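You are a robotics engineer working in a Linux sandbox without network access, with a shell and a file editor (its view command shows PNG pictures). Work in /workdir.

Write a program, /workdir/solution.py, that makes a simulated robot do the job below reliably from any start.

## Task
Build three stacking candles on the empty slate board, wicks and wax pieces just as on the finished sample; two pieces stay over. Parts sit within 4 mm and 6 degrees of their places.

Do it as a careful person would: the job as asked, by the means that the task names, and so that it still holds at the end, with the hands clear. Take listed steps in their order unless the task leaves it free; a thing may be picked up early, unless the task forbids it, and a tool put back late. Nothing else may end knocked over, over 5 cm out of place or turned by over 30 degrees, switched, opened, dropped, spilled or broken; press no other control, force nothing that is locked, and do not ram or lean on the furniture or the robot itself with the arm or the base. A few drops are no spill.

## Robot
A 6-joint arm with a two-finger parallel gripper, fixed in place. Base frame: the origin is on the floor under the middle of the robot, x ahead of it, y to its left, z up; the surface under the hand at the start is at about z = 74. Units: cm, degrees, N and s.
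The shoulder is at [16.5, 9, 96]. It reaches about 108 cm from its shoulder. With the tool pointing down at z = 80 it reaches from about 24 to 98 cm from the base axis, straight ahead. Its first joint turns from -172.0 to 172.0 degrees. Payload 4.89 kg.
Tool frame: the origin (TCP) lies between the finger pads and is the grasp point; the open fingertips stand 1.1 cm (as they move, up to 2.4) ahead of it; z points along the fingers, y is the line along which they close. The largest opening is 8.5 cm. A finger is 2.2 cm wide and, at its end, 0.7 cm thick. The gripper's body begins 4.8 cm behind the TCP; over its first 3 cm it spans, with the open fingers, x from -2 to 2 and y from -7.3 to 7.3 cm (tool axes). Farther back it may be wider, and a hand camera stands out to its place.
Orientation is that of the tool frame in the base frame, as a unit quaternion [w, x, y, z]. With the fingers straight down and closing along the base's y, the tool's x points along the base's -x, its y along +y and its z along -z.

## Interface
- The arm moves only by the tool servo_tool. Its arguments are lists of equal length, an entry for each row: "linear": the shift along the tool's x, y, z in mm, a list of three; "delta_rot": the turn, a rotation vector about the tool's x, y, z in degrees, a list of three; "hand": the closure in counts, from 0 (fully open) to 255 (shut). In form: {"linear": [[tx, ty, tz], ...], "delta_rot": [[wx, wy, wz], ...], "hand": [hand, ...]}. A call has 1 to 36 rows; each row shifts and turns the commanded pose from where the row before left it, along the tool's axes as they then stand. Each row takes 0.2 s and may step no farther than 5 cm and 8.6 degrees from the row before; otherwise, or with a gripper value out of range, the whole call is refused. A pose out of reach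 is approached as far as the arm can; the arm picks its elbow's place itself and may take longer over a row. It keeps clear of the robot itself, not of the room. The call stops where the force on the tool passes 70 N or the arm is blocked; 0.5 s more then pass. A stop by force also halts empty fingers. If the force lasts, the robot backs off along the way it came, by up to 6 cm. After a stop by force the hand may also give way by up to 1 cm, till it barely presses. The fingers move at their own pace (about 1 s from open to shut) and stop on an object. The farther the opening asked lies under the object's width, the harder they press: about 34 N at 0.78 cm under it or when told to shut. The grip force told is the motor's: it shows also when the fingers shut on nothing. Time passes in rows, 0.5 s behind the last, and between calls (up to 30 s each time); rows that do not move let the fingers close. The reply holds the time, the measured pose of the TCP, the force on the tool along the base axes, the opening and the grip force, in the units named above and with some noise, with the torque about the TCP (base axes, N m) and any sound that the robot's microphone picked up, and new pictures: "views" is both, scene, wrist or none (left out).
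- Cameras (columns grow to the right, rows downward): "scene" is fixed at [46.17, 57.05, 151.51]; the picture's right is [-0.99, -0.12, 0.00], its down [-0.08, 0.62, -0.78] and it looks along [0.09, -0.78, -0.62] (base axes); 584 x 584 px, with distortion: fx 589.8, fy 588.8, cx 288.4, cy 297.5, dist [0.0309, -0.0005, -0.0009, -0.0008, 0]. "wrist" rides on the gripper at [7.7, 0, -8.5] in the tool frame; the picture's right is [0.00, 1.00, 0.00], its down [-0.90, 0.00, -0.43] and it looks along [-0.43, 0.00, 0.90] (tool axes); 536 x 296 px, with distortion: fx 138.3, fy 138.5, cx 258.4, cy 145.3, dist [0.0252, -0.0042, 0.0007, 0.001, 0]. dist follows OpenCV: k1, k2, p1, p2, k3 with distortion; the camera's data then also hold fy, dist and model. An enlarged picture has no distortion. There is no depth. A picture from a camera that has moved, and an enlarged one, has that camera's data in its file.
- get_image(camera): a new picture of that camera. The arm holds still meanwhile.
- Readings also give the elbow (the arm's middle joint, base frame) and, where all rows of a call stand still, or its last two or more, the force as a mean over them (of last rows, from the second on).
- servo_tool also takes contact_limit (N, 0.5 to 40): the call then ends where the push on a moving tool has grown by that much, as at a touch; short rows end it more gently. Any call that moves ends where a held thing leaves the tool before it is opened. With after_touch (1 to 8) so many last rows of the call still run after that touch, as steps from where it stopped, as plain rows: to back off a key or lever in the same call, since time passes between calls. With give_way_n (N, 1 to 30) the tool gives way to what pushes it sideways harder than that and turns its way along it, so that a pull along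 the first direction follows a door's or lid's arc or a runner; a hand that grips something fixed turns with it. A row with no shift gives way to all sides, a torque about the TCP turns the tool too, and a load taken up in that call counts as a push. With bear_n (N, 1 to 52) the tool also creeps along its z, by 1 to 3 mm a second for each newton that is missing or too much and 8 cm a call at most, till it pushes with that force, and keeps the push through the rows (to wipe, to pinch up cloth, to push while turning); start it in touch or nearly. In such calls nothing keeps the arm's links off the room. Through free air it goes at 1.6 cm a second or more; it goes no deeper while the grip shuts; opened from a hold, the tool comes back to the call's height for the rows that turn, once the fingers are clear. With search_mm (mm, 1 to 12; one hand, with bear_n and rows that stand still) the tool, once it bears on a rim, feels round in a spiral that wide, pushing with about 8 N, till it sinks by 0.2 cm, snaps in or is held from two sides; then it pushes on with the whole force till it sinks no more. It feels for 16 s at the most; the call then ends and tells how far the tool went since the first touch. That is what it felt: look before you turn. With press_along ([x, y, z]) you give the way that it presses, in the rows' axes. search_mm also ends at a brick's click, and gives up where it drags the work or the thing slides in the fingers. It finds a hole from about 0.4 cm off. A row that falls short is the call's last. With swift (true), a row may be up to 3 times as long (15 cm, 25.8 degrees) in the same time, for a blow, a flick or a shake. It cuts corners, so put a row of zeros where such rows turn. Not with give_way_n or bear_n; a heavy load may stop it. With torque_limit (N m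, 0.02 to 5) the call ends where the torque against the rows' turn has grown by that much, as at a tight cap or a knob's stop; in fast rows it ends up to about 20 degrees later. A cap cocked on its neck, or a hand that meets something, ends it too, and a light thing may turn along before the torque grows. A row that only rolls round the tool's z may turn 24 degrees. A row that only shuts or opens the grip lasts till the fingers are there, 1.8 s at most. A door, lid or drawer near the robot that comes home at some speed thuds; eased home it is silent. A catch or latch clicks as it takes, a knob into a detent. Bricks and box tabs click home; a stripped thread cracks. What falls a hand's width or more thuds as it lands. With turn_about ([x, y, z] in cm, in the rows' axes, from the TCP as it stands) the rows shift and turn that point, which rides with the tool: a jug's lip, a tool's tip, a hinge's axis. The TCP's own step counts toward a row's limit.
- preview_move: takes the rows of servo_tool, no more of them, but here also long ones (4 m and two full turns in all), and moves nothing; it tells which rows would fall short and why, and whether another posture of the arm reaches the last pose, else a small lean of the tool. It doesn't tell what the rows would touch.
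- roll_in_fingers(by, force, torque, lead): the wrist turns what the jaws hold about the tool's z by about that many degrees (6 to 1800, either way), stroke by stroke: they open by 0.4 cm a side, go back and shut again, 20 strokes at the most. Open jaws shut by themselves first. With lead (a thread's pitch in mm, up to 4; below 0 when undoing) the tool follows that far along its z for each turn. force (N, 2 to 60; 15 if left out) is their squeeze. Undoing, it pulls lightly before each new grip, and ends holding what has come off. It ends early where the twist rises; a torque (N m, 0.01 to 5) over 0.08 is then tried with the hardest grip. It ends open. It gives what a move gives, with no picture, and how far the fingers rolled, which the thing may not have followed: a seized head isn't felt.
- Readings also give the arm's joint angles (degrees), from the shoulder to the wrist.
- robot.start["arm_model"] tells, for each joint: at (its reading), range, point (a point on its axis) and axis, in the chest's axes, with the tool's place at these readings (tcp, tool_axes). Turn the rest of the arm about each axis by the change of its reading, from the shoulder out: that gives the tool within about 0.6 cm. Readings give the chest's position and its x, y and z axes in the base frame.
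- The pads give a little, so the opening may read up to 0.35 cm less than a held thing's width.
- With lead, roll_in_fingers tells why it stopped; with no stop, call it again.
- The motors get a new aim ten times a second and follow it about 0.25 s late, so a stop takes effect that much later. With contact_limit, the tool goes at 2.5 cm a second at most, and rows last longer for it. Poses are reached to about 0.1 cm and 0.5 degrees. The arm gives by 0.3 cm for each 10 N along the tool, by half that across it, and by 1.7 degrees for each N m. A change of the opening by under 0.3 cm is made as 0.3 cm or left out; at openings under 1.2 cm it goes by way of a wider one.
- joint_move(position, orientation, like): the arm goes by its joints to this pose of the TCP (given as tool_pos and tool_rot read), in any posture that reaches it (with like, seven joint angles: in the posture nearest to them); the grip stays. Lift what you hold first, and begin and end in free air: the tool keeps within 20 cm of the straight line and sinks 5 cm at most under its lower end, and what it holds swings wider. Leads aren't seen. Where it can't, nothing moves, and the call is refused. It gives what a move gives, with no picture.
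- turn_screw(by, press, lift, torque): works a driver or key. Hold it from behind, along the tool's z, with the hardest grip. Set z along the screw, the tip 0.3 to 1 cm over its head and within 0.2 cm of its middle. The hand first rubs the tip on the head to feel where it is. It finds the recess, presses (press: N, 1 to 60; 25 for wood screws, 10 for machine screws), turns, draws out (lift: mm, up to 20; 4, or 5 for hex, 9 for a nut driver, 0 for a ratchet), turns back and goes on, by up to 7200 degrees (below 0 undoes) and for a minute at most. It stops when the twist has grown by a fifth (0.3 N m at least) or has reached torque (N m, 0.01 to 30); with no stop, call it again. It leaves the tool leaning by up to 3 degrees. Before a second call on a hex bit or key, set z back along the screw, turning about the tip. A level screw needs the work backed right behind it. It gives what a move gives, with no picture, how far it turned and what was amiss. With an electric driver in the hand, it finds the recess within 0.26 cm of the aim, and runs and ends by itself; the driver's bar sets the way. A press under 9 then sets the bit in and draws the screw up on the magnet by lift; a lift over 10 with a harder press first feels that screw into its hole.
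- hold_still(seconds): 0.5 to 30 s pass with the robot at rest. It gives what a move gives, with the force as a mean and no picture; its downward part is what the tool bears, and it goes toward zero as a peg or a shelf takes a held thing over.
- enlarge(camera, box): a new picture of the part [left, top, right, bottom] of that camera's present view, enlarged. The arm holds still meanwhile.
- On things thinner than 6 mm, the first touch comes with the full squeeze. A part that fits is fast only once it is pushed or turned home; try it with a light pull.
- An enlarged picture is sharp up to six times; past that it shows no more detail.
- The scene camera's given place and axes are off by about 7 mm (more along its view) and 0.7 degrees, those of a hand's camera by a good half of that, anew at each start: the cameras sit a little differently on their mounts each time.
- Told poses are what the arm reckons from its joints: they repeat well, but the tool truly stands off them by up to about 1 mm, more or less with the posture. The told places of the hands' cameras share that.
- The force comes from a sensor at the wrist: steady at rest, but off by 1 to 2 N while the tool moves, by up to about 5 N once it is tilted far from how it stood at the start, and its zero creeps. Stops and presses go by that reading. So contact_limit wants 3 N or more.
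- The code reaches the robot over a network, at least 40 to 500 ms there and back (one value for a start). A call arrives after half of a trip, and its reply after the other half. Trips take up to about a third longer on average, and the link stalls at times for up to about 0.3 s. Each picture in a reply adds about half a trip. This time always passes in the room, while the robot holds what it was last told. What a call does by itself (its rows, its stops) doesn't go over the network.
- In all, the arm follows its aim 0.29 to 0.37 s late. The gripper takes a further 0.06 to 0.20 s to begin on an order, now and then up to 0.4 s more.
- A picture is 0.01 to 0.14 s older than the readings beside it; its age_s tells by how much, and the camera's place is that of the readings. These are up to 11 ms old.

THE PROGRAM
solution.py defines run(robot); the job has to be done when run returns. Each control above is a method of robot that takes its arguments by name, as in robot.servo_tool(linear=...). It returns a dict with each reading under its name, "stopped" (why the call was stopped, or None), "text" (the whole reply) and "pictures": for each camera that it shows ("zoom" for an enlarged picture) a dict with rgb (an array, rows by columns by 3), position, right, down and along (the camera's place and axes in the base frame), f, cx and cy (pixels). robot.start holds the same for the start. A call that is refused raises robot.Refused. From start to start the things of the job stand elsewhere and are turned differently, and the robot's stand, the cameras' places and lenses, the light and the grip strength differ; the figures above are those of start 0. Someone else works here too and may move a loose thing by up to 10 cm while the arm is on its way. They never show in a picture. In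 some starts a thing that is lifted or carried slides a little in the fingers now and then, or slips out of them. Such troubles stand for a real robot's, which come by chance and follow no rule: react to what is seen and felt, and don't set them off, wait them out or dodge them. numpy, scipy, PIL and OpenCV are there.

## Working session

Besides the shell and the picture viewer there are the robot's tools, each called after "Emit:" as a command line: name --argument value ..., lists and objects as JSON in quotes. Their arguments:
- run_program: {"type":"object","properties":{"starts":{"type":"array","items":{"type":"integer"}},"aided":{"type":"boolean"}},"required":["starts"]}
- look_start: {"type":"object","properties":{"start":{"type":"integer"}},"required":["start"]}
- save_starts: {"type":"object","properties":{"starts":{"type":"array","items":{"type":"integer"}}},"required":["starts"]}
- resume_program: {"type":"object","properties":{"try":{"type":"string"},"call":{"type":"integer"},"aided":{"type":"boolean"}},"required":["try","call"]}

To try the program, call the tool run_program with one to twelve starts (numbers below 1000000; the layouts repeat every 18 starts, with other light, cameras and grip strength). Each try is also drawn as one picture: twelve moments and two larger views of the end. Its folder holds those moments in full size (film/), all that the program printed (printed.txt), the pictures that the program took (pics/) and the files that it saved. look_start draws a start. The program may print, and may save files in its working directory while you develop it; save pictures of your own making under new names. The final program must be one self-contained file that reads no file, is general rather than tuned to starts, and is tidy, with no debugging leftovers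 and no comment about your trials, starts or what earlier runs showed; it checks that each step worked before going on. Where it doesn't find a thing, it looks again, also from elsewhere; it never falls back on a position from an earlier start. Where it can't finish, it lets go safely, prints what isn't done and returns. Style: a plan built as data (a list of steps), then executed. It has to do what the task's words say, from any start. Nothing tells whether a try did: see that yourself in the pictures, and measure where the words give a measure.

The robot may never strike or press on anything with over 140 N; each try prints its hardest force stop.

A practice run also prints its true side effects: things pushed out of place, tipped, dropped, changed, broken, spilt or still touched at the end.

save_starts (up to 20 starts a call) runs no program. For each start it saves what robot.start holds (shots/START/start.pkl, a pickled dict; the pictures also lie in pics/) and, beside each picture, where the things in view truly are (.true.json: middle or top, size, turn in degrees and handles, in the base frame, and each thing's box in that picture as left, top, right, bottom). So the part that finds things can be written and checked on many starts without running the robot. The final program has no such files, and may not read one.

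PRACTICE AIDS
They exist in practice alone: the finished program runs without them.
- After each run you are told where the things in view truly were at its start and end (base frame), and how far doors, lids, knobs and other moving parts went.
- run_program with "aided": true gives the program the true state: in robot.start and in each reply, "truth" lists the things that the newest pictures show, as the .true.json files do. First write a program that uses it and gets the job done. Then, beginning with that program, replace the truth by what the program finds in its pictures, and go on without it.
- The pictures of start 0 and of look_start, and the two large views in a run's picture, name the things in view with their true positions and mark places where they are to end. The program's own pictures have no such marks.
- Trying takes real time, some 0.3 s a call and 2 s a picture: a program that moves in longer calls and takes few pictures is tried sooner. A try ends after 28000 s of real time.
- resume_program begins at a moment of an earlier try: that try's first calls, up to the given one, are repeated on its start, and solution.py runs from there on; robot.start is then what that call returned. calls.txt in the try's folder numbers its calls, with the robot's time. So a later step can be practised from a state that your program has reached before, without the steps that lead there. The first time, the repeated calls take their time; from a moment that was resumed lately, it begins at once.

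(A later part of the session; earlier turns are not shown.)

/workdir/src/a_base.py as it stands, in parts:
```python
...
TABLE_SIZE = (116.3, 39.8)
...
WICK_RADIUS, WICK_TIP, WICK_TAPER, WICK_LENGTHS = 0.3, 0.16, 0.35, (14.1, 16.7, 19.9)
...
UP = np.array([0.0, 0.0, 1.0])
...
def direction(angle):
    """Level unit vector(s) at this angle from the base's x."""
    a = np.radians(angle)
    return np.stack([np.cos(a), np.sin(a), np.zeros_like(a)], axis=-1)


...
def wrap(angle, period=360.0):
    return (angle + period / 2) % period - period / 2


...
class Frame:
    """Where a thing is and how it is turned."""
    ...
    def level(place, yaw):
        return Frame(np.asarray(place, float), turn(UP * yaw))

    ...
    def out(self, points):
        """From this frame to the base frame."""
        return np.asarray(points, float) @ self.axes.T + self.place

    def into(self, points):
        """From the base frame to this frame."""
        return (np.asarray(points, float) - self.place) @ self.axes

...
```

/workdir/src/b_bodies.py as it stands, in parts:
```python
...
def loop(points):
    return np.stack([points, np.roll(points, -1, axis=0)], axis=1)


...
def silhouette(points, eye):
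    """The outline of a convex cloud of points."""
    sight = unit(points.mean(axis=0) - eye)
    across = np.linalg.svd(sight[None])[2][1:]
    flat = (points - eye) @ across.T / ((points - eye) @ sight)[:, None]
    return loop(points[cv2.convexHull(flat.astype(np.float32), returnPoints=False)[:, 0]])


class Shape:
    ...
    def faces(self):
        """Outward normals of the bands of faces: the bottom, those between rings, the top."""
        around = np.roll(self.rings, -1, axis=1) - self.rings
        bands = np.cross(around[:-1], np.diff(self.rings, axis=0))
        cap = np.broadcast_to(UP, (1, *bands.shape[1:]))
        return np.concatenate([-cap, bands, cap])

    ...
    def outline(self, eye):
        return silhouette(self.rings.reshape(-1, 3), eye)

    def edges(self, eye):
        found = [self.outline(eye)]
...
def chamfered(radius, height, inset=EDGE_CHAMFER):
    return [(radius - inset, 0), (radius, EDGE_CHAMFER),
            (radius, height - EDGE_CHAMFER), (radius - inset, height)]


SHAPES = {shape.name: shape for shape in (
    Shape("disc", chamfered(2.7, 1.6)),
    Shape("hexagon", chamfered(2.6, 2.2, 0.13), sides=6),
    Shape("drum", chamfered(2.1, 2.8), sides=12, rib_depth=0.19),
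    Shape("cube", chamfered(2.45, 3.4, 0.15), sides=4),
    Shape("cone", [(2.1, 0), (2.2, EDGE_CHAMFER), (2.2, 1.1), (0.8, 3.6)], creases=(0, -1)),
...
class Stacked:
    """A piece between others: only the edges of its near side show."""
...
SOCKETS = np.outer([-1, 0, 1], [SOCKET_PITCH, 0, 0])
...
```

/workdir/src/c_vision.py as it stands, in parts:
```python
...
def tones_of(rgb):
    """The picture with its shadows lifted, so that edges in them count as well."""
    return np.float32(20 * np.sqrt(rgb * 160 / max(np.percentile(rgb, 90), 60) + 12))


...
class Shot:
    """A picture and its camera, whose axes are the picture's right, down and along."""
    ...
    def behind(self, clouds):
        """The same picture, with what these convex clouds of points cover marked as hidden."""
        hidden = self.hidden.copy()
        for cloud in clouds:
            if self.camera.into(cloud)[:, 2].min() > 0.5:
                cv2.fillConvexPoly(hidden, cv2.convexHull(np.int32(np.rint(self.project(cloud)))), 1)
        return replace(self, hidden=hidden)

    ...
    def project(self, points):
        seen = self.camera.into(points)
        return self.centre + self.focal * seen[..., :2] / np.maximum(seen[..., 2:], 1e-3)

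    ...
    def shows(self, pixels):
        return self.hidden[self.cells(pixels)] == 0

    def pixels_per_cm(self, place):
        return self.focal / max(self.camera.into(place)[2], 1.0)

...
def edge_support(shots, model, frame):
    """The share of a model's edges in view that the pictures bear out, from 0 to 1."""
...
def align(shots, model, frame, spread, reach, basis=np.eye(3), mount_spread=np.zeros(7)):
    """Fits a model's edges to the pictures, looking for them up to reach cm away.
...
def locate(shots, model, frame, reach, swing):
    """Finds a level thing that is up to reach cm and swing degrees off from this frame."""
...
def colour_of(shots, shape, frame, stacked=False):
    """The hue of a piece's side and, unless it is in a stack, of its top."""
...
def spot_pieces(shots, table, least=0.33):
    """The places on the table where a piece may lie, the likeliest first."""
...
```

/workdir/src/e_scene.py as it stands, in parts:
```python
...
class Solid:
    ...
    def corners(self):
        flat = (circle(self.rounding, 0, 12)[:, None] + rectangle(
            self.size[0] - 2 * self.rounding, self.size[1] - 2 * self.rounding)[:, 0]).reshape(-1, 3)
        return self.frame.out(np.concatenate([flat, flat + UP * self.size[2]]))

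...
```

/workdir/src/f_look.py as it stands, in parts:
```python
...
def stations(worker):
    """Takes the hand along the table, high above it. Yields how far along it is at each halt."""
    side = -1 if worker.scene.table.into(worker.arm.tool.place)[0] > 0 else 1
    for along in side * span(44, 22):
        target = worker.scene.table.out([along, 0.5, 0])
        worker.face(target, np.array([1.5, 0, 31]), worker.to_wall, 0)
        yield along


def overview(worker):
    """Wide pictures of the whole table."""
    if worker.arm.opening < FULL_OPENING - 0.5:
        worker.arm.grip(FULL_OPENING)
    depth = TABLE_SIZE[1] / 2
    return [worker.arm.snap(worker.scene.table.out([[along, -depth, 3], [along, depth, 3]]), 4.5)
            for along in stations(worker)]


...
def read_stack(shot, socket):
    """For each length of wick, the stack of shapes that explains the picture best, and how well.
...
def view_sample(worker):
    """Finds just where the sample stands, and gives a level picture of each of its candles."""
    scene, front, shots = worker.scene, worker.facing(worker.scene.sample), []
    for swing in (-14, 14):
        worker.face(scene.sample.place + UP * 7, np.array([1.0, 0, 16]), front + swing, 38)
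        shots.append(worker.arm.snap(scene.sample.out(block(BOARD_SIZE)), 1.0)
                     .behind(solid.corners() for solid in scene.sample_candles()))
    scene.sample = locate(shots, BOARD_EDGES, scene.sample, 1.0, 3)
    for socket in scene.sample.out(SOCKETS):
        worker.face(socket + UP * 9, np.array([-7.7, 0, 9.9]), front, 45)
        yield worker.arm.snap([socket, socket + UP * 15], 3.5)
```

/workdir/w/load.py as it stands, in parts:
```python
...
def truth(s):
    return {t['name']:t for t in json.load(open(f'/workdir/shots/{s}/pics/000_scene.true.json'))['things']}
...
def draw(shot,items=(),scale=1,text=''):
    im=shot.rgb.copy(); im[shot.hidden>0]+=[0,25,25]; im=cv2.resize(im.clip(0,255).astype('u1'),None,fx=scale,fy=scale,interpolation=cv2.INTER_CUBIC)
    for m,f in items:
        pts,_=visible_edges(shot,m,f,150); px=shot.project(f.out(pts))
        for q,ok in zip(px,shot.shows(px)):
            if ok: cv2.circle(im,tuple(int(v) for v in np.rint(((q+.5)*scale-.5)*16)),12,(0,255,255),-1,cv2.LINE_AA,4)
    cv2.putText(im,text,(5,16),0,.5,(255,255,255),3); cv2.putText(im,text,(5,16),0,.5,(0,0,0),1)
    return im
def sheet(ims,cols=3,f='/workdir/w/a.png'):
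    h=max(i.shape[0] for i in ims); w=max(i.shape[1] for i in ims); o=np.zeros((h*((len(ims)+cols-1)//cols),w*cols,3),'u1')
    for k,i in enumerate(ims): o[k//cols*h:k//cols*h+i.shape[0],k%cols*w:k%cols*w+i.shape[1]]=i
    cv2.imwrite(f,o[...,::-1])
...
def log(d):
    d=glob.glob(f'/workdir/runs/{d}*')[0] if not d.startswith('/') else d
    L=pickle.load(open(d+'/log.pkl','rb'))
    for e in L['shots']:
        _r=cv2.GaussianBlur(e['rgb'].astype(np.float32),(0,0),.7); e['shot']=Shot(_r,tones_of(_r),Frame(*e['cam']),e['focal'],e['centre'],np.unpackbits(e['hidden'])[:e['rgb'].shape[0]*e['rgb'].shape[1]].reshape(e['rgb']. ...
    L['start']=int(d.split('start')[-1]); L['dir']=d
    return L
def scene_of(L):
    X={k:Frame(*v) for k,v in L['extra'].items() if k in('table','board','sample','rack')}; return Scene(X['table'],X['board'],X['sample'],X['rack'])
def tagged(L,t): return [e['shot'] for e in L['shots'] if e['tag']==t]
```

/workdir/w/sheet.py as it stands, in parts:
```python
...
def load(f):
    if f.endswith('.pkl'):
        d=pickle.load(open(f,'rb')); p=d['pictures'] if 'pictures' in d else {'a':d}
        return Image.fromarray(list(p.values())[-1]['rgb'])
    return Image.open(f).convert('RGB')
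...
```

Emit:
run_program --starts '[5,7,9,11,16,2]'

```text
start 5: the program ran to its end; ended at 165 s after 103 calls; force stops 0; side effects: none; picture: runs/012_start5/film.png
truly, at the start (base frame, cm): slate candle board middle [56.1, -61.3, 75.2], turned 45.0 degrees; short wooden wick middle [66.2, -40.8, 81.9], turned -127.0 degrees; blue wax disc middle [37.6, -61.6, 74.8], turned -35.0 degrees; cream wax cube middle [75.0, -50.3, 75.7], turned -19.0 degrees; red ribbed wax drum middle [93.0, -34.0, 75.4], turned -73.0 degrees; yellow wax cone middle [14.8, -78.0, 75.8], turned -118.0 degrees; long wooden wick middle [70.2, -43.3, 84.7], turned -127.0 degrees; green wax cube middle [85.1, -37.7, 75.7], turned 101.0 degrees; cream wax ball middle [24.4, -71.8, 75.9], turned -140.0 degrees; yellow ribbed wax drum middle [51.6, -36.5, 75.4], turned 64.0 degrees; blue wax cube middle [74.0, -19.8, 75.7], turned 177.0 degrees; pink wax ball middle [79.7, -43.8, 75.9], turned 47.0 degrees; medium wooden wick middle [62.3, -37.9, 83.2], turned -127.0 degrees; purple ribbed wax drum middle [19.0, -65.9, 75.4], turned 63.0 degrees; yellow wax disc middle [82.4, -24.3, 74.8], turned -164.0 degrees; green wax ball middle [65.6, -24.3, 75.9], turned -131.0 degrees
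truly, at the end (base frame, cm): slate candle board middle [56.1, -61.3, 75.2], turned 45.0 degrees; short wooden wick middle [66.2, -40.8, 81.9], turned -127.0 degrees; blue wax disc middle [37.6, -61.6, 74.8], turned -35.0 degrees; cream wax cube middle [75.0, -50.3, 75.7], turned -19.0 degrees; red ribbed wax drum middle [93.0, -34.0, 75.4], turned -73.0 degrees; yellow wax cone middle [14.8, -78.0, 75.8], turned -118.0 degrees; long wooden wick middle [70.2, -43.3, 84.7], turned -127.0 degrees; green wax cube middle [85.1, -37.7, 75.7], turned 101.0 degrees; cream wax ball middle [24.4, -71.8, 75.9], turned -140.0 degrees; yellow ribbed wax drum middle [51.6, -36.5, 75.4], turned 64.0 degrees; blue wax cube middle [74.0, -19.8, 75.7], turned 177.0 degrees; pink wax ball middle [79.7, -43.8, 75.9], turned 47.0 degrees; medium wooden wick middle [62.3, -37.9, 83.2], turned -127.0 degrees; yellow wax disc middle [82.4, -24.3, 74.8], turned -164.0 degrees; cream wax hexagon middle [26.3, -60.4, 75.1], turned -37.0 degrees; red wax cone middle [39.1, -51.8, 75.8], turned 123.0 degrees
16 [16.7, 14.1, 19.9]

start 7: the program ran to its end; ended at 178 s after 103 calls; force stops 0; side effects: none; picture: runs/012_start7/film.png
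truly, at the start (base frame, cm): slate candle board middle [49.7, -37.0, 75.2], turned -135.0 degrees; short wooden wick middle [67.3, -26.0, 81.9], turned -133.0 degrees; blue wax disc middle [52.9, -51.1, 74.8], turned -173.0 degrees; cream wax cube middle [81.4, -0.7, 75.7], turned -45.0 degrees; red ribbed wax drum middle [54.4, -18.3, 75.4], turned 7.0 degrees; yellow wax cone middle [47.8, -24.8, 75.8], turned -50.0 degrees; long wooden wick middle [71.1, -28.8, 84.7], turned -133.0 degrees; green wax cube middle [74.4, 7.7, 75.7], turned -97.0 degrees; cream wax ball middle [34.8, -50.5, 75.9], turned -133.0 degrees; yellow ribbed wax drum middle [29.5, -37.1, 75.4], turned -179.0 degrees; blue wax cube middle [83.0, -21.1, 75.7], turned -134.0 degrees; pink wax ball middle [42.2, -21.1, 75.9], turned 128.0 degrees; medium wooden wick middle [63.7, -22.6, 83.2], turned -133.0 degrees; purple ribbed wax drum middle [8.4, -60.8, 75.4], turned 71.0 degrees; yellow wax disc middle [72.4, -4.7, 74.8], turned 43.0 degrees; green wax ball middle [76.4, -17.9, 75.9], turned -164.0 degrees
truly, at the end (base frame, cm): slate candle board middle [49.7, -37.0, 75.2], turned -135.0 degrees; short wooden wick middle [67.3, -26.0, 81.9], turned -133.0 degrees; blue wax disc middle [52.9, -51.1, 74.8], turned -173.0 degrees; cream wax cube middle [81.4, -0.7, 75.7], turned -45.0 degrees; red ribbed wax drum middle [54.4, -18.3, 75.4], turned 7.0 degrees; yellow wax cone middle [47.8, -24.8, 75.8], turned -50.0 degrees; long wooden wick middle [71.1, -28.8, 84.7], turned -133.0 degrees; green wax cube middle [74.4, 7.7, 75.7], turned -97.0 degrees; cream wax ball middle [34.8, -50.5, 75.9], turned -133.0 degrees; yellow ribbed wax drum middle [29.5, -37.1, 75.4], turned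 -179.0 degrees; blue wax cube middle [83.0, -21.1, 75.7], turned -134.0 degrees; pink wax ball middle [42.2, -21.1, 75.9], turned 128.0 degrees; medium wooden wick middle [63.7, -22.6, 83.2], turned -133.0 degrees; purple ribbed wax drum middle [8.4, -60.8, 75.4], turned 71.0 degrees; yellow wax disc middle [72.4, -4.7, 74.8], turned 43.0 degrees; green wax ball middle [76.4, -17.9, 75.9], turned -164.0 degrees
16 [16.7, 14.1, 19.9]

start 9: the program ran to its end; ended at 155 s after 105 calls; force stops 0; side effects: none; picture: runs/012_start9/film.png
truly, at the start (base frame, cm): slate candle board middle [56.8, -50.4, 75.2], turned 39.0 degrees; short wooden wick middle [67.0, -31.3, 81.9], turned -131.0 degrees; blue wax disc middle [33.8, -56.2, 74.8], turned 82.0 degrees; cream wax cube middle [53.0, -25.4, 75.7], turned 94.0 degrees; red ribbed wax drum middle [50.9, -34.4, 75.4], turned 145.0 degrees; yellow wax cone middle [21.2, -55.2, 75.8], turned -117.0 degrees; long wooden wick middle [70.8, -34.1, 84.7], turned -131.0 degrees; green wax cube middle [76.0, -40.6, 75.7], turned -70.0 degrees; cream wax ball middle [25.5, -73.0, 75.9], turned 38.0 degrees; yellow ribbed wax drum middle [29.4, -43.9, 75.4], turned -61.0 degrees; blue wax cube middle [92.4, -17.0, 75.7], turned 170.0 degrees; pink wax ball middle [65.3, -18.2, 75.9], turned -82.0 degrees; medium wooden wick middle [63.2, -28.1, 83.2], turned -131.0 degrees; purple ribbed wax drum middle [29.6, -63.3, 75.4], turned 26.0 degrees; yellow wax disc middle [81.2, -21.3, 74.8], turned -108.0 degrees; green wax ball middle [74.5, -11.0, 75.9], turned -121.0 degrees
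truly, at the end (base frame, cm): slate candle board middle [56.8, -50.4, 75.2], turned 39.0 degrees; short wooden wick middle [67.0, -31.3, 81.9], turned -131.0 degrees; blue wax disc middle [33.8, -56.2, 74.8], turned 82.0 degrees; cream wax cube middle [53.0, -25.4, 75.7], turned 94.0 degrees; red ribbed wax drum middle [50.9, -34.4, 75.4], turned 145.0 degrees; yellow wax cone middle [21.2, -55.2, 75.8], turned -117.0 degrees; long wooden wick middle [70.8, -34.1, 84.7], turned -131.0 degrees; green wax cube middle [76.0, -40.6, 75.7], turned -70.0 degrees; cream wax ball middle [25.5, -73.0, 75.9], turned 38.0 degrees; yellow ribbed wax drum middle [29.4, -43.9, 75.4], turned -61.0 degrees; blue wax cube middle [92.4, -17.0, 75.7], turned 170.0 degrees; pink wax ball middle [65.3, -18.2, 75.9], turned -82.0 degrees; medium wooden wick middle [63.2, -28.1, 83.2], turned -131.0 degrees; purple ribbed wax drum middle [29.6, -63.3, 75.4], turned 26.0 degrees; yellow wax disc middle [81.2, -21.3, 74.8], turned -108.0 degrees; green wax ball middle [74.5, -11.0, 75.9], turned -121.0 degrees
16 [16.7, 14.1, 19.9]

start 11: the program ran to its end; ended at 166 s after 108 calls; force stops 0; side effects: none; picture: runs/012_start11/film.png
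truly, at the start (base frame, cm): slate candle board middle [61.4, -58.3, 75.2], turned 51.0 degrees; short wooden wick middle [68.0, -36.4, 81.9], turned -129.0 degrees; blue wax disc middle [46.5, -52.8, 74.8], turned 22.0 degrees; cream wax cube middle [55.5, -30.2, 75.7], turned 43.0 degrees; red ribbed wax drum middle [84.8, -7.9, 75.4], turned 79.0 degrees; yellow wax cone middle [18.6, -76.3, 75.8], turned 153.0 degrees; long wooden wick middle [71.9, -39.0, 84.7], turned -129.0 degrees; green wax cube middle [87.1, -33.8, 75.7], turned 59.0 degrees; cream wax ball middle [29.3, -72.5, 75.9], turned -68.0 degrees; yellow ribbed wax drum middle [39.2, -48.2, 75.4], turned 159.0 degrees; blue wax cube middle [69.3, -17.9, 75.7], turned 171.0 degrees; pink wax ball middle [56.7, -44.0, 75.9], turned -127.0 degrees; medium wooden wick middle [64.1, -33.2, 83.2], turned -129.0 degrees; purple ribbed wax drum middle [25.6, -65.6, 75.4], turned 92.0 degrees; yellow wax disc middle [81.1, -21.1, 74.8], turned 65.0 degrees; green wax ball middle [64.0, -22.9, 75.9], turned -132.0 degrees
truly, at the end (base frame, cm): slate candle board middle [61.4, -58.3, 75.2], turned 51.0 degrees; short wooden wick middle [68.0, -36.4, 81.9], turned -129.0 degrees; blue wax disc middle [46.5, -52.8, 74.8], turned 22.0 degrees; red ribbed wax drum middle [84.8, -7.9, 75.4], turned 79.0 degrees; yellow wax cone middle [18.6, -76.3, 75.8], turned 153.0 degrees; long wooden wick middle [71.9, -39.0, 84.7], turned -129.0 degrees; green wax cube middle [87.1, -33.8, 75.7], turned 59.0 degrees; cream wax ball middle [29.3, -72.5, 75.9], turned -68.0 degrees; yellow ribbed wax drum middle [39.2, -48.2, 75.4], turned 159.0 degrees; blue wax cube middle [69.3, -17.9, 75.7], turned 171.0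 degrees; pink wax ball middle [56.7, -44.0, 75.9], turned -127.0 degrees; medium wooden wick middle [64.1, -33.2, 83.2], turned -129.0 degrees; purple ribbed wax drum middle [25.6, -65.6, 75.4], turned 92.0 degrees; yellow wax disc middle [81.1, -21.1, 74.8], turned 65.0 degrees; green wax ball middle [64.0, -22.9, 75.9], turned -132.0 degrees; cream wax hexagon middle [21.1, -83.9, 75.1], turned 44.0 degrees
16 [16.7, 14.1, 19.9]

start 16: the program ran to its end; ended at 171 s after 103 calls; force stops 0; side effects: none; picture: runs/012_start16/film.png
truly, at the start (base frame, cm): slate candle board middle [70.4, -50.5, 75.2], turned 38.0 degrees; short wooden wick middle [80.9, -30.9, 81.9], turned -132.0 degrees; blue wax disc middle [51.8, -49.1, 74.8], turned 62.0 degrees; cream wax cube middle [66.0, -21.3, 75.7], turned -98.0 degrees; red ribbed wax drum middle [93.1, -31.7, 75.4], turned -125.0 degrees; yellow wax cone middle [33.0, -54.7, 75.8], turned -106.0 degrees; long wooden wick middle [84.7, -33.7, 84.7], turned -132.0 degrees; green wax cube middle [59.5, -26.9, 75.7], turned -162.0 degrees; cream wax ball middle [25.0, -64.0, 75.9], turned -129.0 degrees; yellow ribbed wax drum middle [48.0, -38.9, 75.4], turned -117.0 degrees; blue wax cube middle [87.4, -3.9, 75.7], turned 129.0 degrees; pink wax ball middle [56.5, -42.5, 75.9], turned -176.0 degrees; medium wooden wick middle [77.3, -27.6, 83.2], turned -132.0 degrees; purple ribbed wax drum middle [47.5, -58.4, 75.4], turned -129.0 degrees; yellow wax disc middle [94.4, -21.9, 74.8], turned -113.0 degrees; green wax ball middle [80.3, -9.5, 75.9], turned 45.0 degrees
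truly, at the end (base frame, cm): slate candle board middle [70.4, -50.5, 75.2], turned 38.0 degrees; short wooden wick middle [80.9, -30.9, 81.9], turned -132.0 degrees; blue wax disc middle [51.8, -49.1, 74.8], turned 62.0 degrees; cream wax cube middle [66.0, -21.3, 75.7], turned -98.0 degrees; red ribbed wax drum middle [93.1, -31.7, 75.4], turned -125.0 degrees; yellow wax cone middle [33.0, -54.7, 75.8], turned -106.0 degrees; long wooden wick middle [84.7, -33.7, 84.7], turned -132.0 degrees; green wax cube middle [59.5, -26.9, 75.7], turned -162.0 degrees; cream wax ball middle [25.0, -64.0, 75.9], turned -129.0 degrees; yellow ribbed wax drum middle [48.0, -38.9, 75.4], turned -117.0 degrees; blue wax cube middle [87.4, -3.9, 75.7], turned 129.0 degrees; pink wax ball middle [56.5, -42.5, 75.9], turned -176.0 degrees; medium wooden wick middle [77.3, -27.6, 83.2], turned -132.0 degrees; purple ribbed wax drum middle [47.5, -58.4, 75.4], turned -129.0 degrees; yellow wax disc middle [94.4, -21.9, 74.8], turned -113.0 degrees; green wax ball middle [80.3, -9.5, 75.9], turned 45.0 degrees
16 [16.7, 14.1, 19.9]

start 2: the program ran to its end; ended at 159 s after 101 calls; force stops 0; side effects: none; picture: runs/012_start2/film.png
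truly, at the start (base frame, cm): slate candle board middle [51.0, -43.8, 75.2], turned -136.0 degrees; short wooden wick middle [64.7, -30.0, 81.9], turned -141.0 degrees; blue wax disc middle [33.3, -57.6, 74.8], turned -19.0 degrees; cream wax cube middle [47.8, -20.0, 75.7], turned -60.0 degrees; red ribbed wax drum middle [55.2, -55.4, 75.4], turned -77.0 degrees; yellow wax cone middle [20.4, -53.1, 75.8], turned 73.0 degrees; long wooden wick middle [68.0, -33.4, 84.7], turned -141.0 degrees; green wax cube middle [73.9, -15.0, 75.7], turned -35.0 degrees; cream wax ball middle [17.6, -68.2, 75.9], turned -135.0 degrees; yellow ribbed wax drum middle [37.8, -41.5, 75.4], turned -34.0 degrees; blue wax cube middle [77.2, -29.8, 75.7], turned -70.0 degrees; pink wax ball middle [44.0, -27.5, 75.9], turned -149.0 degrees; medium wooden wick middle [61.6, -26.1, 83.2], turned -141.0 degrees; purple ribbed wax drum middle [27.6, -40.6, 75.4], turned 116.0 degrees; yellow wax disc middle [71.2, -0.4, 74.8], turned 133.0 degrees; green wax ball middle [56.2, -13.4, 75.9], turned -134.0 degrees
truly, at the end (base frame, cm): slate candle board middle [51.0, -43.8, 75.2], turned -136.0 degrees; short wooden wick middle [64.7, -30.0, 81.9], turned -141.0 degrees; blue wax disc middle [33.3, -57.6, 74.8], turned -19.0 degrees; cream wax cube middle [47.8, -20.0, 75.7], turned -60.0 degrees; red ribbed wax drum middle [55.2, -55.4, 75.4], turned -77.0 degrees; yellow wax cone middle [20.4, -53.1, 75.8], turned 73.0 degrees; long wooden wick middle [68.0, -33.4, 84.7], turned -141.0 degrees; green wax cube middle [73.9, -15.0, 75.7], turned -35.0 degrees; cream wax ball middle [17.6, -68.2, 75.9], turned -135.0 degrees; yellow ribbed wax drum middle [37.8, -41.5, 75.4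], turned -34.0 degrees; blue wax cube middle [77.2, -29.8, 75.7], turned -70.0 degrees; pink wax ball middle [44.0, -27.5, 75.9], turned -149.0 degrees; medium wooden wick middle [61.6, -26.1, 83.2], turned -141.0 degrees; yellow wax disc middle [71.2, -0.4, 74.8], turned 133.0 degrees; green wax ball middle [56.2, -13.4, 75.9], turned -134.0 degrees; cream wax hexagon middle [23.4, -62.3, 75.1], turned -157.0 degrees
14 [16.7, 14.1, 19.9]
```

```bash
cd /workdir && cat > w/t.py <<'P'
exec(open('w/load.py').read())
ims=[]
for s in (5,7,9,11,16,2):
    L=log(f'012_start{s}'); sc=scene_of(L)
    V=tagged(L,'sample')[2:]
    R=[read_stack(v,p) for v,p in zip(V,sc.sample.out(SOCKETS))]
    order=max(itertools.permutations(WICK_LENGTHS),key=lambda o:sum(r[l][0] for r,l in zip(R,o)))
    print(s,'board->wall',round(TABLE_SIZE[1]/2-sc.table.into(sc.board.place)[1],1),order,[(round(float(r[l][0]),1),' '.join(x.name for x in r[l][1])) for r,l in zip(R,order)])
    if s in (5,7,2):
      for v,p,r,l in zip(V,sc.sample.out(SOCKETS),R,order):
        z=0;it=[]
        for sh in r[l][1]: it.append((Stacked(sh),Frame.level(p+UP*z,sc.sample.yaw+(45 if sh.name=='cube' else 90)))); z+=sh.height
        ims.append(draw(v,it,1.2)[:,190:450])
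sheet(ims,5)
L=log('012_start2'); T=truth(2); P=[t[2] for t in L['extra']['things']]
for n,t in T.items():
    if 'wax' in n and min(np.linalg.norm((np.array(P)-t['centre'])[:,:2],axis=1))>1: print('missing',n,t['centre'])
print([(t[0],t[2][:2].round(0)) for t in L['extra']['things']])
P
python w/t.py
```

```text
5 board->wall 12.1 (14.1, 19.9, 16.7) [(3.9, 'disc cube drum cone'), (4.0, 'cube ball drum cube ball'), (2.9, 'drum disc ball hexagon cone')]
7 board->wall 19.0 (14.1, 19.9, 16.7) [(4.3, 'disc cube drum cone'), (3.1, 'cube ball drum cube ball'), (3.2, 'drum disc ball hexagon cone')]
9 board->wall 14.6 (14.1, 19.9, 16.7) [(4.2, 'disc cube drum cone'), (4.1, 'cube ball drum cube ball'), (3.5, 'drum disc ball hexagon cone')]
11 board->wall 10.8 (14.1, 19.9, 16.7) [(4.1, 'disc cube drum cone'), (3.6, 'cube ball drum cube ball'), (3.3, 'drum disc ball hexagon cone')]
16 board->wall 9.8 (14.1, 19.9, 16.7) [(4.7, 'disc cube drum cone'), (4.3, 'cube ball drum cube ball'), (3.5, 'drum disc ball hexagon cone')]
2 board->wall 18.9 (14.1, 19.9, 16.7) [(4.8, 'disc cube drum cone'), (4.1, 'cube ball drum cube ball'), (3.9, 'drum disc ball hexagon cone')]
missing cream wax cube [47.8, -20.0, 75.7]
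missing red ribbed wax drum [55.2, -55.4, 75.4]
[('cone', array([ 29., -48.])), ('cone', array([ 20., -53.])), ('ball', array([ 40., -34.])), ('drum', array([ 38., -41.])), ('cube', array([ 77., -30.])), ('disc', array([ 33., -58.])), ('hexagon', array([ 23., -62.])), ('ball', array([ 17., -68.])), ('disc', array([ 67., -20.])), ('cube', array([ 74., -15.])), ('ball', array([ 56., -13.])), ('ball', array([ 44., -27.])), ('drum', array([ 27., -41.])), ('disc', array([71., -0.]))]
```

View /workdir/w/a.png

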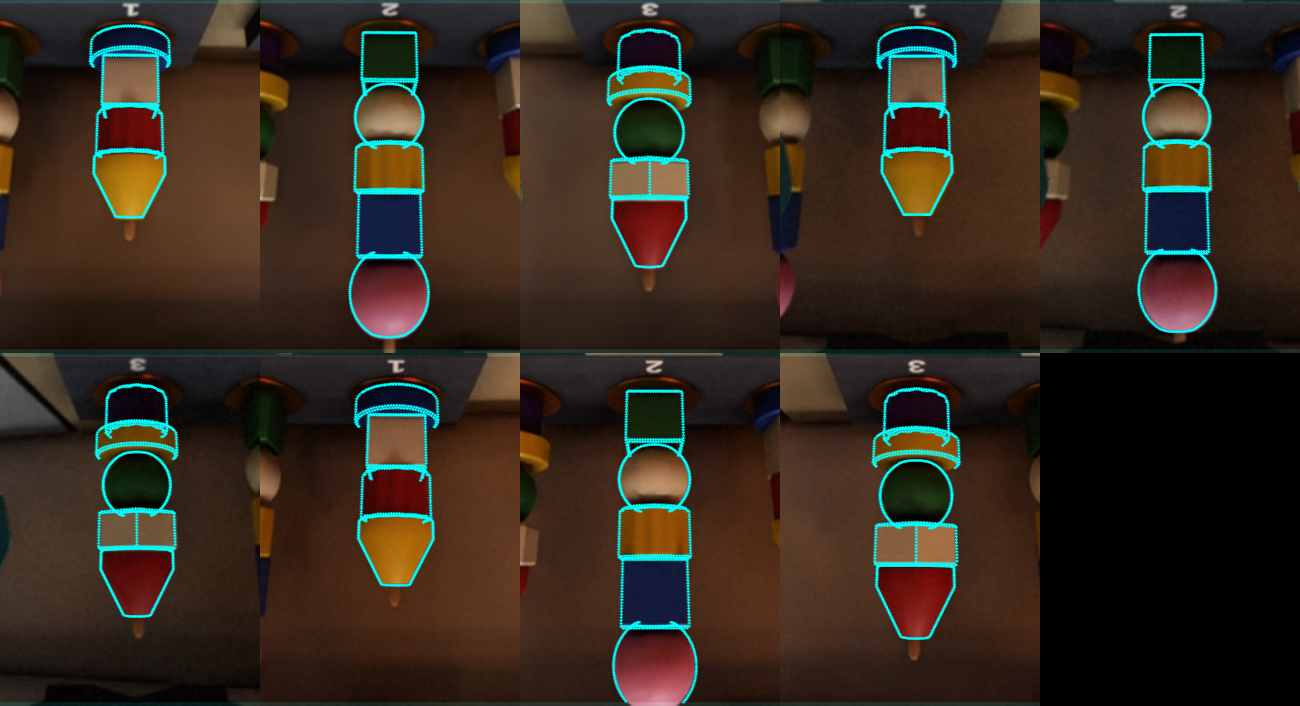

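```bash
cd /workdir && cat > w/t.py <<'P'
exec(open('w/load.py').read())
L=log('012_start2'); sc=scene_of(L); T=truth(2)
stands=[s.corners() for s in sc.stands()]
E=[e for e in L['shots'] if e['tag']=='pieces']
wide=[e['shot'].behind(stands) for e in E if 'overview' in e['by']]
P=spot_pieces(wide,sc.table); print(len(P))
ims=[]
for n in ('cream wax cube','red ribbed wax drum'):
    c=np.array(T[n]['centre']); d=np.linalg.norm((P-c)[:,:2],axis=1); print(n,d.min(),d.argmin())
    V=[e['shot'].behind(stands) for e in E if 'overview' not in e['by'] and np.linalg.norm((e['target']-c)[:2])<2.5]
    if V:
        p=P[d.argmin()]
        fr={sh:locate(V,sh,Frame(p),2.0,sh.period/2) for sh in SHAPES.values()}
        print({sh.name:round(edge_support(V,sh,f),2) for sh,f in fr.items()})
        sh=SHAPES[n.split()[-1]]
        ims+=[draw(v,[(sh,fr[sh])]) for v in V]
    else: ims+=[draw(v,[(SHAPES[n.split()[-1]],Frame.level([*c[:2],74],T[n]['yaw']))]) for v in wide if v.shows(v.project(c))][:2]
sheet(ims,2)
P
python w/t.py
```

```text
15
cream wax cube 8.665084892923385 12
red ribbed wax drum 0.7153262669748789 3
{'disc': 0.35, 'hexagon': 0.38, 'drum': 0.44, 'cube': 0.35, 'cone': 0.36, 'ball': 0.32}
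```

View /workdir/w/a.png

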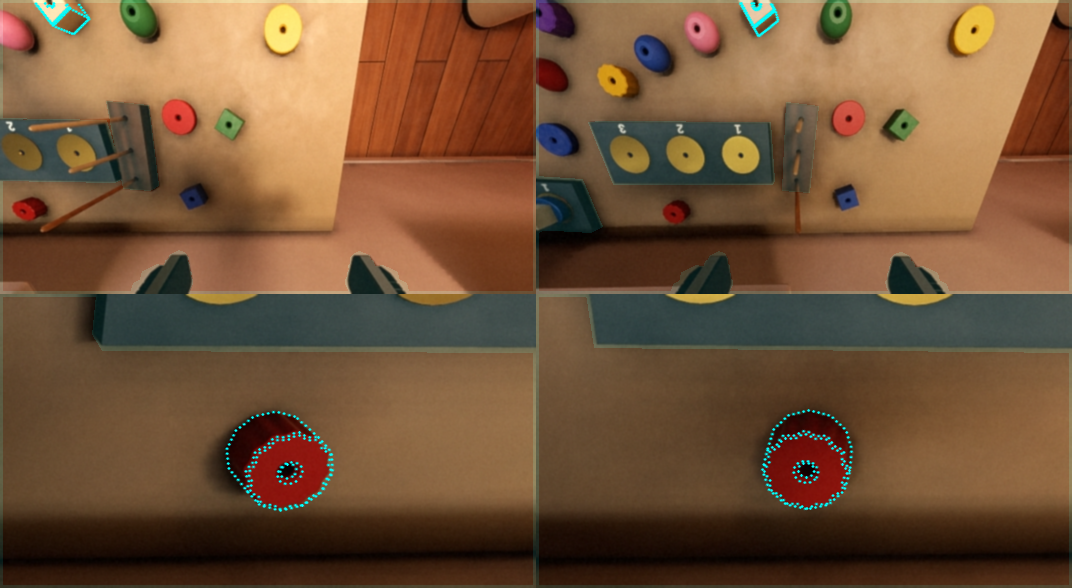

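```bash
cd /workdir && cat > w/t.py <<'P'
exec(open('w/load.py').read())
class S2(Shape):
    def outline(self, eye):
        hull=silhouette(self.rings.reshape(-1,3),eye)
        if not self.rib: return hull
        found=[hull[abs(hull[:,0,2]-hull[:,1,2])>1]]
        for k in (1,2):
            facing=(self.faces[k:k+2]*(eye-self.rings[k])).sum(-1)>0
            radial=(self.rings[k]*(eye-self.rings[k]))[:,:2].sum(-1)>0
            cap=(eye[2]-self.rings[k][0,2])*(1 if k==2 else -1)>0
            found.append(loop(self.rings[k])[radial!=cap])
        return np.concatenate(found)
data=[]
for s in ('012_start5','012_start7','012_start9','012_start11','012_start16','012_start2','011_start0','011_start4','011_start8'):
    L=log(s); T=truth(L['start']%18); E=[e for e in L['shots'] if e['tag']=='pieces' and 'overview' not in e['by']]
    for n,t in T.items():
        if 'drum' in n:
            c=np.array(t['centre']); V=[e['shot'] for e in E if np.linalg.norm((e['target']-c)[:2])<2]
            if V: data.append((V,Frame.level([*c[:2],74],t['yaw'])))
pickle.dump([([(v.rgb,v.camera.place,v.camera.axes,v.focal,v.centre,v.hidden) for v in V],f.place,f.yaw) for V,f in data],open('w/drums.pkl','wb'))
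for rib in (0,1):
  for r,d,cr in ((2.1,.19,(0,1,2,3)),(2.1,.19,(2,)),(2.05,.19,(2,)),(2.1,.26,(2,)),(2.06,.14,(2,)),(2.1,.22,(3,))):
    sh=S2('drum',chamfered(r,2.8),sides=12,rib_depth=d,creases=cr); sh.rib=rib
    sup=[edge_support(V,sh,align(V,sh,f,(.3,.3,0,0,0,5),.2)[0]) for V,f in data]
    print(rib,r,d,cr,np.mean(sup).round(3),np.sort(sup)[:4])
P
python w/t.py
```

```text
0 2.1 0.19 (0, 1, 2, 3) 0.615 [0.37 0.44 0.46 0.49]
0 2.1 0.19 (2,) 0.58 [0.38 0.43 0.44 0.49]
0 2.05 0.19 (2,) 0.588 [0.45 0.48 0.51 0.53]
0 2.1 0.26 (2,) 0.56 [0.39 0.41 0.43 0.46]
0 2.06 0.14 (2,) 0.606 [0.47 0.5  0.55 0.55]
0 2.1 0.22 (3,) 0.604 [0.36 0.41 0.45 0.46]
1 2.1 0.19 (0, 1, 2, 3) 0.688 [0.5  0.52 0.58 0.61]
1 2.1 0.19 (2,) 0.684 [0.51 0.57 0.58 0.6 ]
1 2.05 0.19 (2,) 0.54 [0.46 0.47 0.47 0.48]
1 2.1 0.26 (2,) 0.598 [0.5  0.51 0.51 0.53]
1 2.06 0.14 (2,) 0.622 [0.52 0.54 0.55 0.58]
1 2.1 0.22 (3,) 0.663 [0.51 0.52 0.59 0.6 ]
```

```bash
cd /workdir && cat > w/t.py <<'P'
exec(open('w/load.py').read())
class S2(Shape):
    def outline(self, eye):
        hull=silhouette(self.rings.reshape(-1,3),eye)
        found=[hull[abs(hull[:,0,2]-hull[:,1,2])>1]]
        for k in (1,2):
            radial=(self.rings[k]*(eye-self.rings[k]))[:,:2].sum(-1)>0
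            cap=(eye[2]-self.rings[k][0,2])*(1 if k==2 else -1)>0
            found.append(loop(self.rings[k])[radial!=cap])
        return np.concatenate(found)
data=[([Shot(a,tones_of(a),Frame(b,c),d,e,f) for a,b,c,d,e,f in V],Frame.level(p,y)) for V,p,y in pickle.load(open('w/drums.pkl','rb'))]
for r,d,cr,pw in ((2.1,.19,(0,1,2,3),1),(2.1,.15,(0,1,2,3),1),(2.12,.19,(0,1,2,3),1),(2.1,.19,(0,1,2,3),1.6),(2.1,.24,(0,1,2,3),2),(2.1,.15,(0,3),1),(2.1,.19,(0,3),1.6)):
    sh=S2('drum',chamfered(r,2.8),sides=12,rib_depth=d,creases=cr)
    an=np.linspace(0,360,72,endpoint=False); dent=d*((1-np.cos(np.radians(an*12)))/2)**pw
    sh.rings=np.array([direction(an)*(rr-dent)[:,None]+UP*z for rr,z in sh.profile])
    sup=[edge_support(V,sh,align(V,sh,f,(.3,.3,0,0,0,5),.2)[0]) for V,f in data]
    print(r,d,cr,pw,np.mean(sup).round(3),np.sort(sup)[:4])
sh=S2('drum',chamfered(2.1,2.8),sides=12,rib_depth=.19)
ims=[]
for k in (1,4,8):
    V,f=data[k]; f=align(V,sh,f,(.3,.3,0,0,0,5),.2)[0]; v=max(V,key=lambda v:v.pixels_per_cm(f.place)); c=(v.project(f.place+UP*1.4)*3).astype(int)
    for it in ([],[(sh,f)]): ims.append(draw(v,it,3)[max(c[1]-200,0):c[1]+200,c[0]-200:c[0]+200])
sheet(ims[::2]+ims[1::2],3)
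P
python w/t.py
```

```text
2.1 0.19 (0, 1, 2, 3) 1 0.688 [0.5  0.52 0.58 0.61]
2.1 0.15 (0, 1, 2, 3) 1 0.725 [0.51 0.51 0.6  0.64]
2.12 0.19 (0, 1, 2, 3) 1 0.682 [0.49 0.49 0.58 0.61]
2.1 0.19 (0, 1, 2, 3) 1.6 0.68 [0.49 0.5  0.57 0.6 ]
2.1 0.24 (0, 1, 2, 3) 2 0.61 [0.46 0.49 0.51 0.58]
2.1 0.15 (0, 3) 1 0.72 [0.4  0.45 0.5  0.53]
2.1 0.19 (0, 3) 1.6 0.686 [0.44 0.49 0.51 0.58]
```

View /workdir/w/a.png

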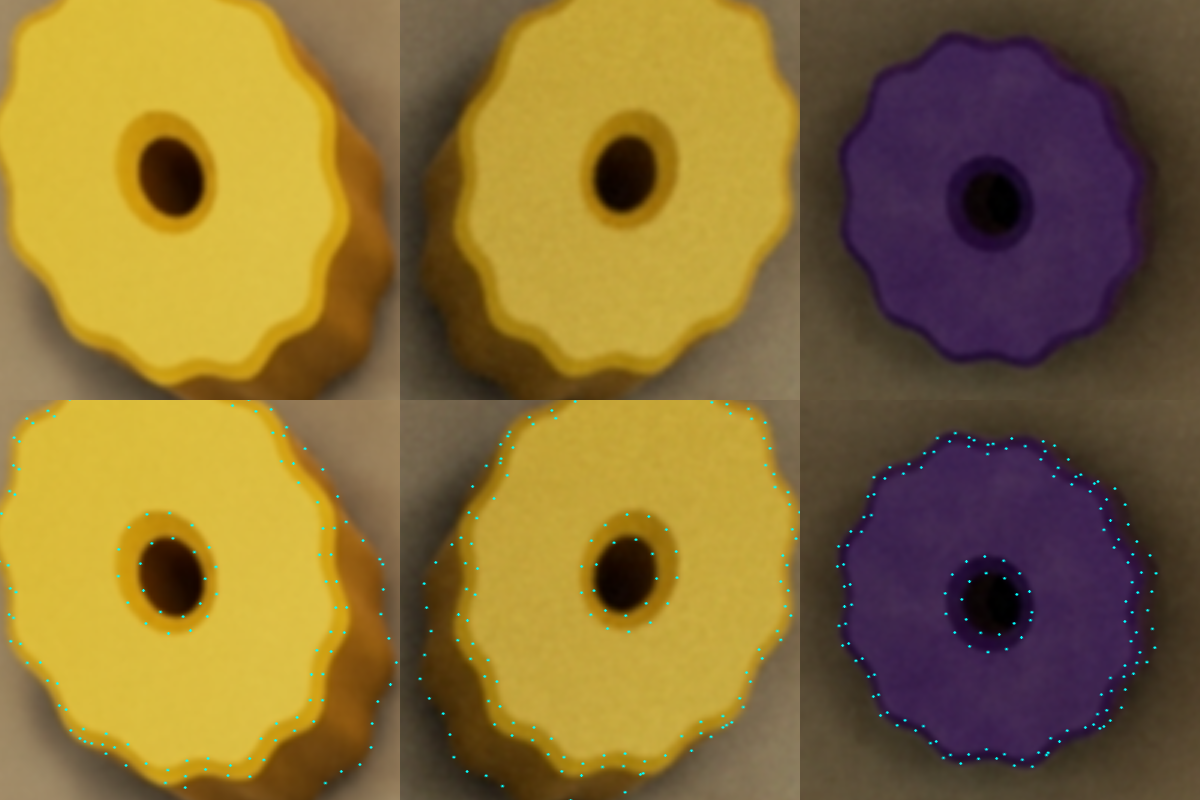

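```bash
cd /workdir && python - <<'P'
def sub(f,a,b,n=1):
    s=open(f).read(); assert a in s,(f,a); open(f,'w').write(s.replace(a,b,n))
sub('src/b_bodies.py','''        return silhouette(self.rings.reshape(-1, 3), eye)

    def edges''','''        hull = silhouette(self.rings.reshape(-1, 3), eye)
        if self.prism or not self.sides:
            return hull
        found = [hull[abs(hull[:, 0, 2] - hull[:, 1, 2]) > 1]]
        for ring, outward in ((self.rings[1], -1), (self.rings[2], 1)):
            sight = eye - ring
            found.append(loop(ring)[((ring * sight)[:, :2].sum(-1) > 0) != (sight[:, 2] * outward > 0)])
        return np.concatenate(found)

    def edges''')
sub('src/b_bodies.py','rib_depth=0.19','rib_depth=0.15')
sub('src/f_look.py','socket + UP * 15], 3.5)','socket + UP * 17], 3.5)')
sub('src/f_look.py','out([along, 0.5, 0])','out([along, -2.5, 0])')
P
cat > w/t.py <<'P'
exec(open('w/load.py').read())
REC=[['blue disc','cream cube','red drum','yellow cone'],['green cube','cream ball','yellow drum','blue cube','pink ball'],['purple drum','yellow disc','green ball','cream hexagon','red cone']]
for s in (5,7,9,11,16,2):
    L=log(f'012_start{s}'); sc=scene_of(L); V=tagged(L,'sample')[2:]; R=tagged(L,'ribs'); th=L['extra']['things']; out=[]; ys=[]
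    for k in range(3):
        z=0
        for n in REC[k]:
            sh=SHAPES[n.split()[1]]; f=Frame.level(sc.sample.out(SOCKETS[k])+UP*z,sc.sample.yaw+(45 if sh.name=='cube' else 90)); z+=sh.height
            c=colour_of([V[k]],sh,f,True); d=sorted(np.linalg.norm(t[1]-c) for t in th if t[0]==sh.name)
            out.append('%s %.2f/%.2f'%(n[0]+sh.name[:2],d[0],(d+[9])[1]))
            if sh.name=='drum':
                S=R[2*k:2*k+2]; g=locate(S,Stacked(sh),Frame.level(f.place,f.yaw+7),0.3,15)
                sup=[edge_support(S,Stacked(sh),Frame.level(g.place,f.yaw+y)) for y in range(0,30,3)]
                ys.append((round(wrap(g.yaw-f.yaw,30),1),int(np.argmax(sup))*3,round(sup[0],2),round(sup[5],2)))
    print(s,' '.join(out)); print('   ',ys)
P
python w/t.py
```

```text
5 bdi 0.05/1.57 ccu 0.19/1.04 rdr 0.02/0.70 yco 0.05/0.58 gcu 0.12/0.77 cba 0.23/0.47 ydr 0.22/0.49 bcu 0.12/1.37 pba 0.08/0.56 pdr 0.41/0.90 ydi 0.21/0.48 gba 0.13/0.78 che 0.26/9.00 rco 0.03/0.62
    [(0.7, 0, 0.51, 0.32), (-1.4, 0, 0.57, 0.32), (-0.4, 0, 0.47, 0.27)]
7 bdi 0.09/1.56 ccu 0.37/0.90 rdr 0.08/0.67 yco 0.14/0.56 gcu 0.11/0.70 cba 0.17/0.51 ydr 0.19/0.46 bcu 0.06/1.23 pba 0.20/0.56 pdr 0.39/0.92 ydi 0.24/0.47 gba 0.04/0.85 che 0.21/9.00 rco 0.05/0.68
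    [(-0.8, 0, 0.63, 0.44), (0.3, 0, 0.63, 0.39), (-10.0, 9, 0.47, 0.42)]
9 bdi 0.11/1.58 ccu 0.31/1.02 rdr 0.10/0.71 yco 0.09/0.54 gcu 0.20/0.62 cba 0.22/0.34 ydr 0.20/0.45 bcu 0.09/1.32 pba 0.28/0.61 pdr 0.42/0.77 ydi 0.21/0.45 gba 0.13/0.73 che 0.20/9.00 rco 0.04/0.63
    [(0.8, 0, 0.59, 0.41), (0.6, 0, 0.63, 0.4), (0.5, 0, 0.63, 0.45)]
11 bdi 0.06/1.59 ccu 0.32/1.06 rdr 0.06/0.68 yco 0.06/0.57 gcu 0.18/0.72 cba 0.22/0.48 ydr 0.21/0.44 bcu 0.10/1.27 pba 0.14/0.55 pdr 0.32/0.96 ydi 0.18/0.48 gba 0.17/0.79 che 0.18/9.00 rco 0.03/0.61
    [(0.2, 0, 0.58, 0.39), (-0.1, 0, 0.58, 0.36), (-0.8, 0, 0.57, 0.39)]
16 bdi 0.07/1.56 ccu 0.41/1.08 rdr 0.03/0.70 yco 0.09/0.54 gcu 0.28/0.70 cba 0.30/0.54 ydr 0.23/0.47 bcu 0.13/1.21 pba 0.19/0.59 pdr 0.35/0.93 ydi 0.19/0.48 gba 0.16/0.76 che 0.22/9.00 rco 0.05/0.62
    [(1.7, 0, 0.6, 0.43), (0.7, 0, 0.6, 0.43), (-0.0, 0, 0.57, 0.5)]
2 bdi 0.05/1.57 ccu 0.86/1.53 rdr 0.60/1.04 yco 0.06/0.50 gcu 0.07/1.47 cba 0.12/0.38 ydr 0.17/1.31 bcu 0.05/1.44 pba 0.12/0.46 pdr 0.43/1.09 ydi 0.22/0.40 gba 0.08/0.82 che 0.12/9.00 rco 0.03/0.56
    [(2.1, 0, 0.58, 0.45), (-0.3, 0, 0.59, 0.33), (-0.1, 0, 0.59, 0.4)]
```

```bash
cd /workdir && cat > w/t.py <<'P'
exec(open('w/load.py').read())
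ims=[]
for s in (7,16):
    L=log(f'012_start{s}'); sc=scene_of(L); R=tagged(L,'ribs'); sh=SHAPES['drum']
    f=Frame.level(sc.sample.out(SOCKETS[2]),sc.sample.yaw+90)
    for v in R[4:6]:
        v=replace(v,rgb=255*(v.rgb/255)**.55); ims.append(draw(v,[(Stacked(sh),f)] if v.camera is R[5].camera else []))
sheet(ims,2)
P
python w/t.py
```

```text
(no output)
```

View /workdir/w/a.png

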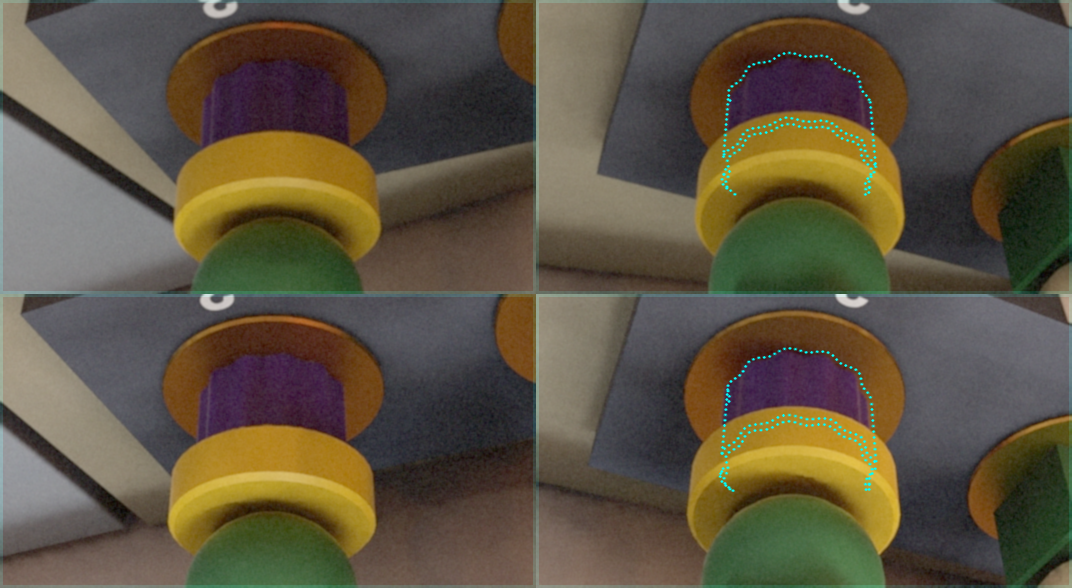

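```bash
cd /workdir && cat > w/t.py <<'P'
exec(open('w/load.py').read())
REC=[['blue disc','cream cube','red drum','yellow cone'],['green cube','cream ball','yellow drum','blue cube','pink ball'],['purple drum','yellow disc','green ball','cream hexagon','red cone']]
def find_turn(shots,model,frame,period):
    frames=[align(shots,model,Frame.level(frame.place,frame.yaw+y),(0.2,0.2,0,0,0,3),0.2)[0] for y in np.arange(0,period,7.5)]
    return max(frames,key=lambda f:edge_support(shots,model,f)),[round(edge_support(shots,model,f),2) for f in frames]
for s in (5,7,9,11,16,2):
    L=log(f'012_start{s}'); sc=scene_of(L); V=tagged(L,'sample')[2:]; R=tagged(L,'ribs'); ys=[]
    for k in range(3):
        z=0; fs=[]
        for n in REC[k]:
            sh=SHAPES[n.split()[1]]; fs.append((sh,Frame.level(sc.sample.out(SOCKETS[k])+UP*z,sc.sample.yaw+(45 if sh.name=='cube' else 90)))); z+=sh.height
        for j,(sh,f) in enumerate(fs):
            if sh.name=='drum':
                S=[v.behind([g.out(a.rings.reshape(-1,3))-UP*0.15 for a,g in fs[j+1:]]) for v in R[2*k:2*k+2]]
                g,sup=find_turn(S,Stacked(sh),Frame.level(f.place,f.yaw+3),30)
                ys.append((round(wrap(g.yaw-f.yaw,30),1),round(wrap(locate(S,Stacked(sh),Frame.level(f.place,f.yaw+7),.3,15).yaw-f.yaw,30),1),sup))
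            elif sh.period:
                ys.append(round(wrap(locate([V[k]],Stacked(sh),Frame.level(f.place,f.yaw+17),.2,sh.period/2).yaw-f.yaw,sh.period),1))
    print(s,ys)
P
python w/t.py
```

```text
5 [1.0, (1.3, 0.6, [0.72, 0.56, 0.56, 0.54]), 2.2, (1.7, -1.6, [0.68, 0.55, 0.53, 0.67]), -2.8, (-1.0, -0.2, [0.85, 0.52, 0.55, 0.85]), 0.4]
7 [-4.8, (0.6, -0.9, [0.79, 0.61, 0.65, 0.78]), 0.2, (-12.3, 0.4, [0.48, 0.55, 0.56, 0.52]), -3.3, (0.8, 0.0, [0.84, 0.63, 0.61, 0.82]), -2.0]
9 [0.6, (-1.9, 0.9, [0.75, 0.62, 0.59, 0.76]), 2.3, (1.4, 0.5, [0.71, 0.55, 0.56, 0.65]), -1.6, (0.6, 0.4, [0.91, 0.65, 0.63, 0.9]), 0.3]
11 [-1.5, (0.8, 0.3, [0.8, 0.6, 0.6, 0.77]), 0.7, (1.6, 0.7, [0.67, 0.56, 0.57, 0.66]), -2.4, (-1.2, -0.5, [0.85, 0.61, 0.6, 0.86]), -1.6]
16 [0.8, (-2.2, 1.4, [0.76, 0.62, 0.62, 0.76]), 3.4, (3.5, 1.0, [0.6, 0.56, 0.59, 0.57]), -8.4, (-2.2, -0.0, [0.75, 0.63, 0.64, 0.78]), 0.6]
2 [-4.9, (2.6, 0.7, [0.74, 0.56, 0.59, 0.69]), 1.3, (-2.7, -1.2, [0.69, 0.57, 0.58, 0.7]), -2.0, (0.3, -0.1, [0.92, 0.59, 0.58, 0.91]), 0.2]
```

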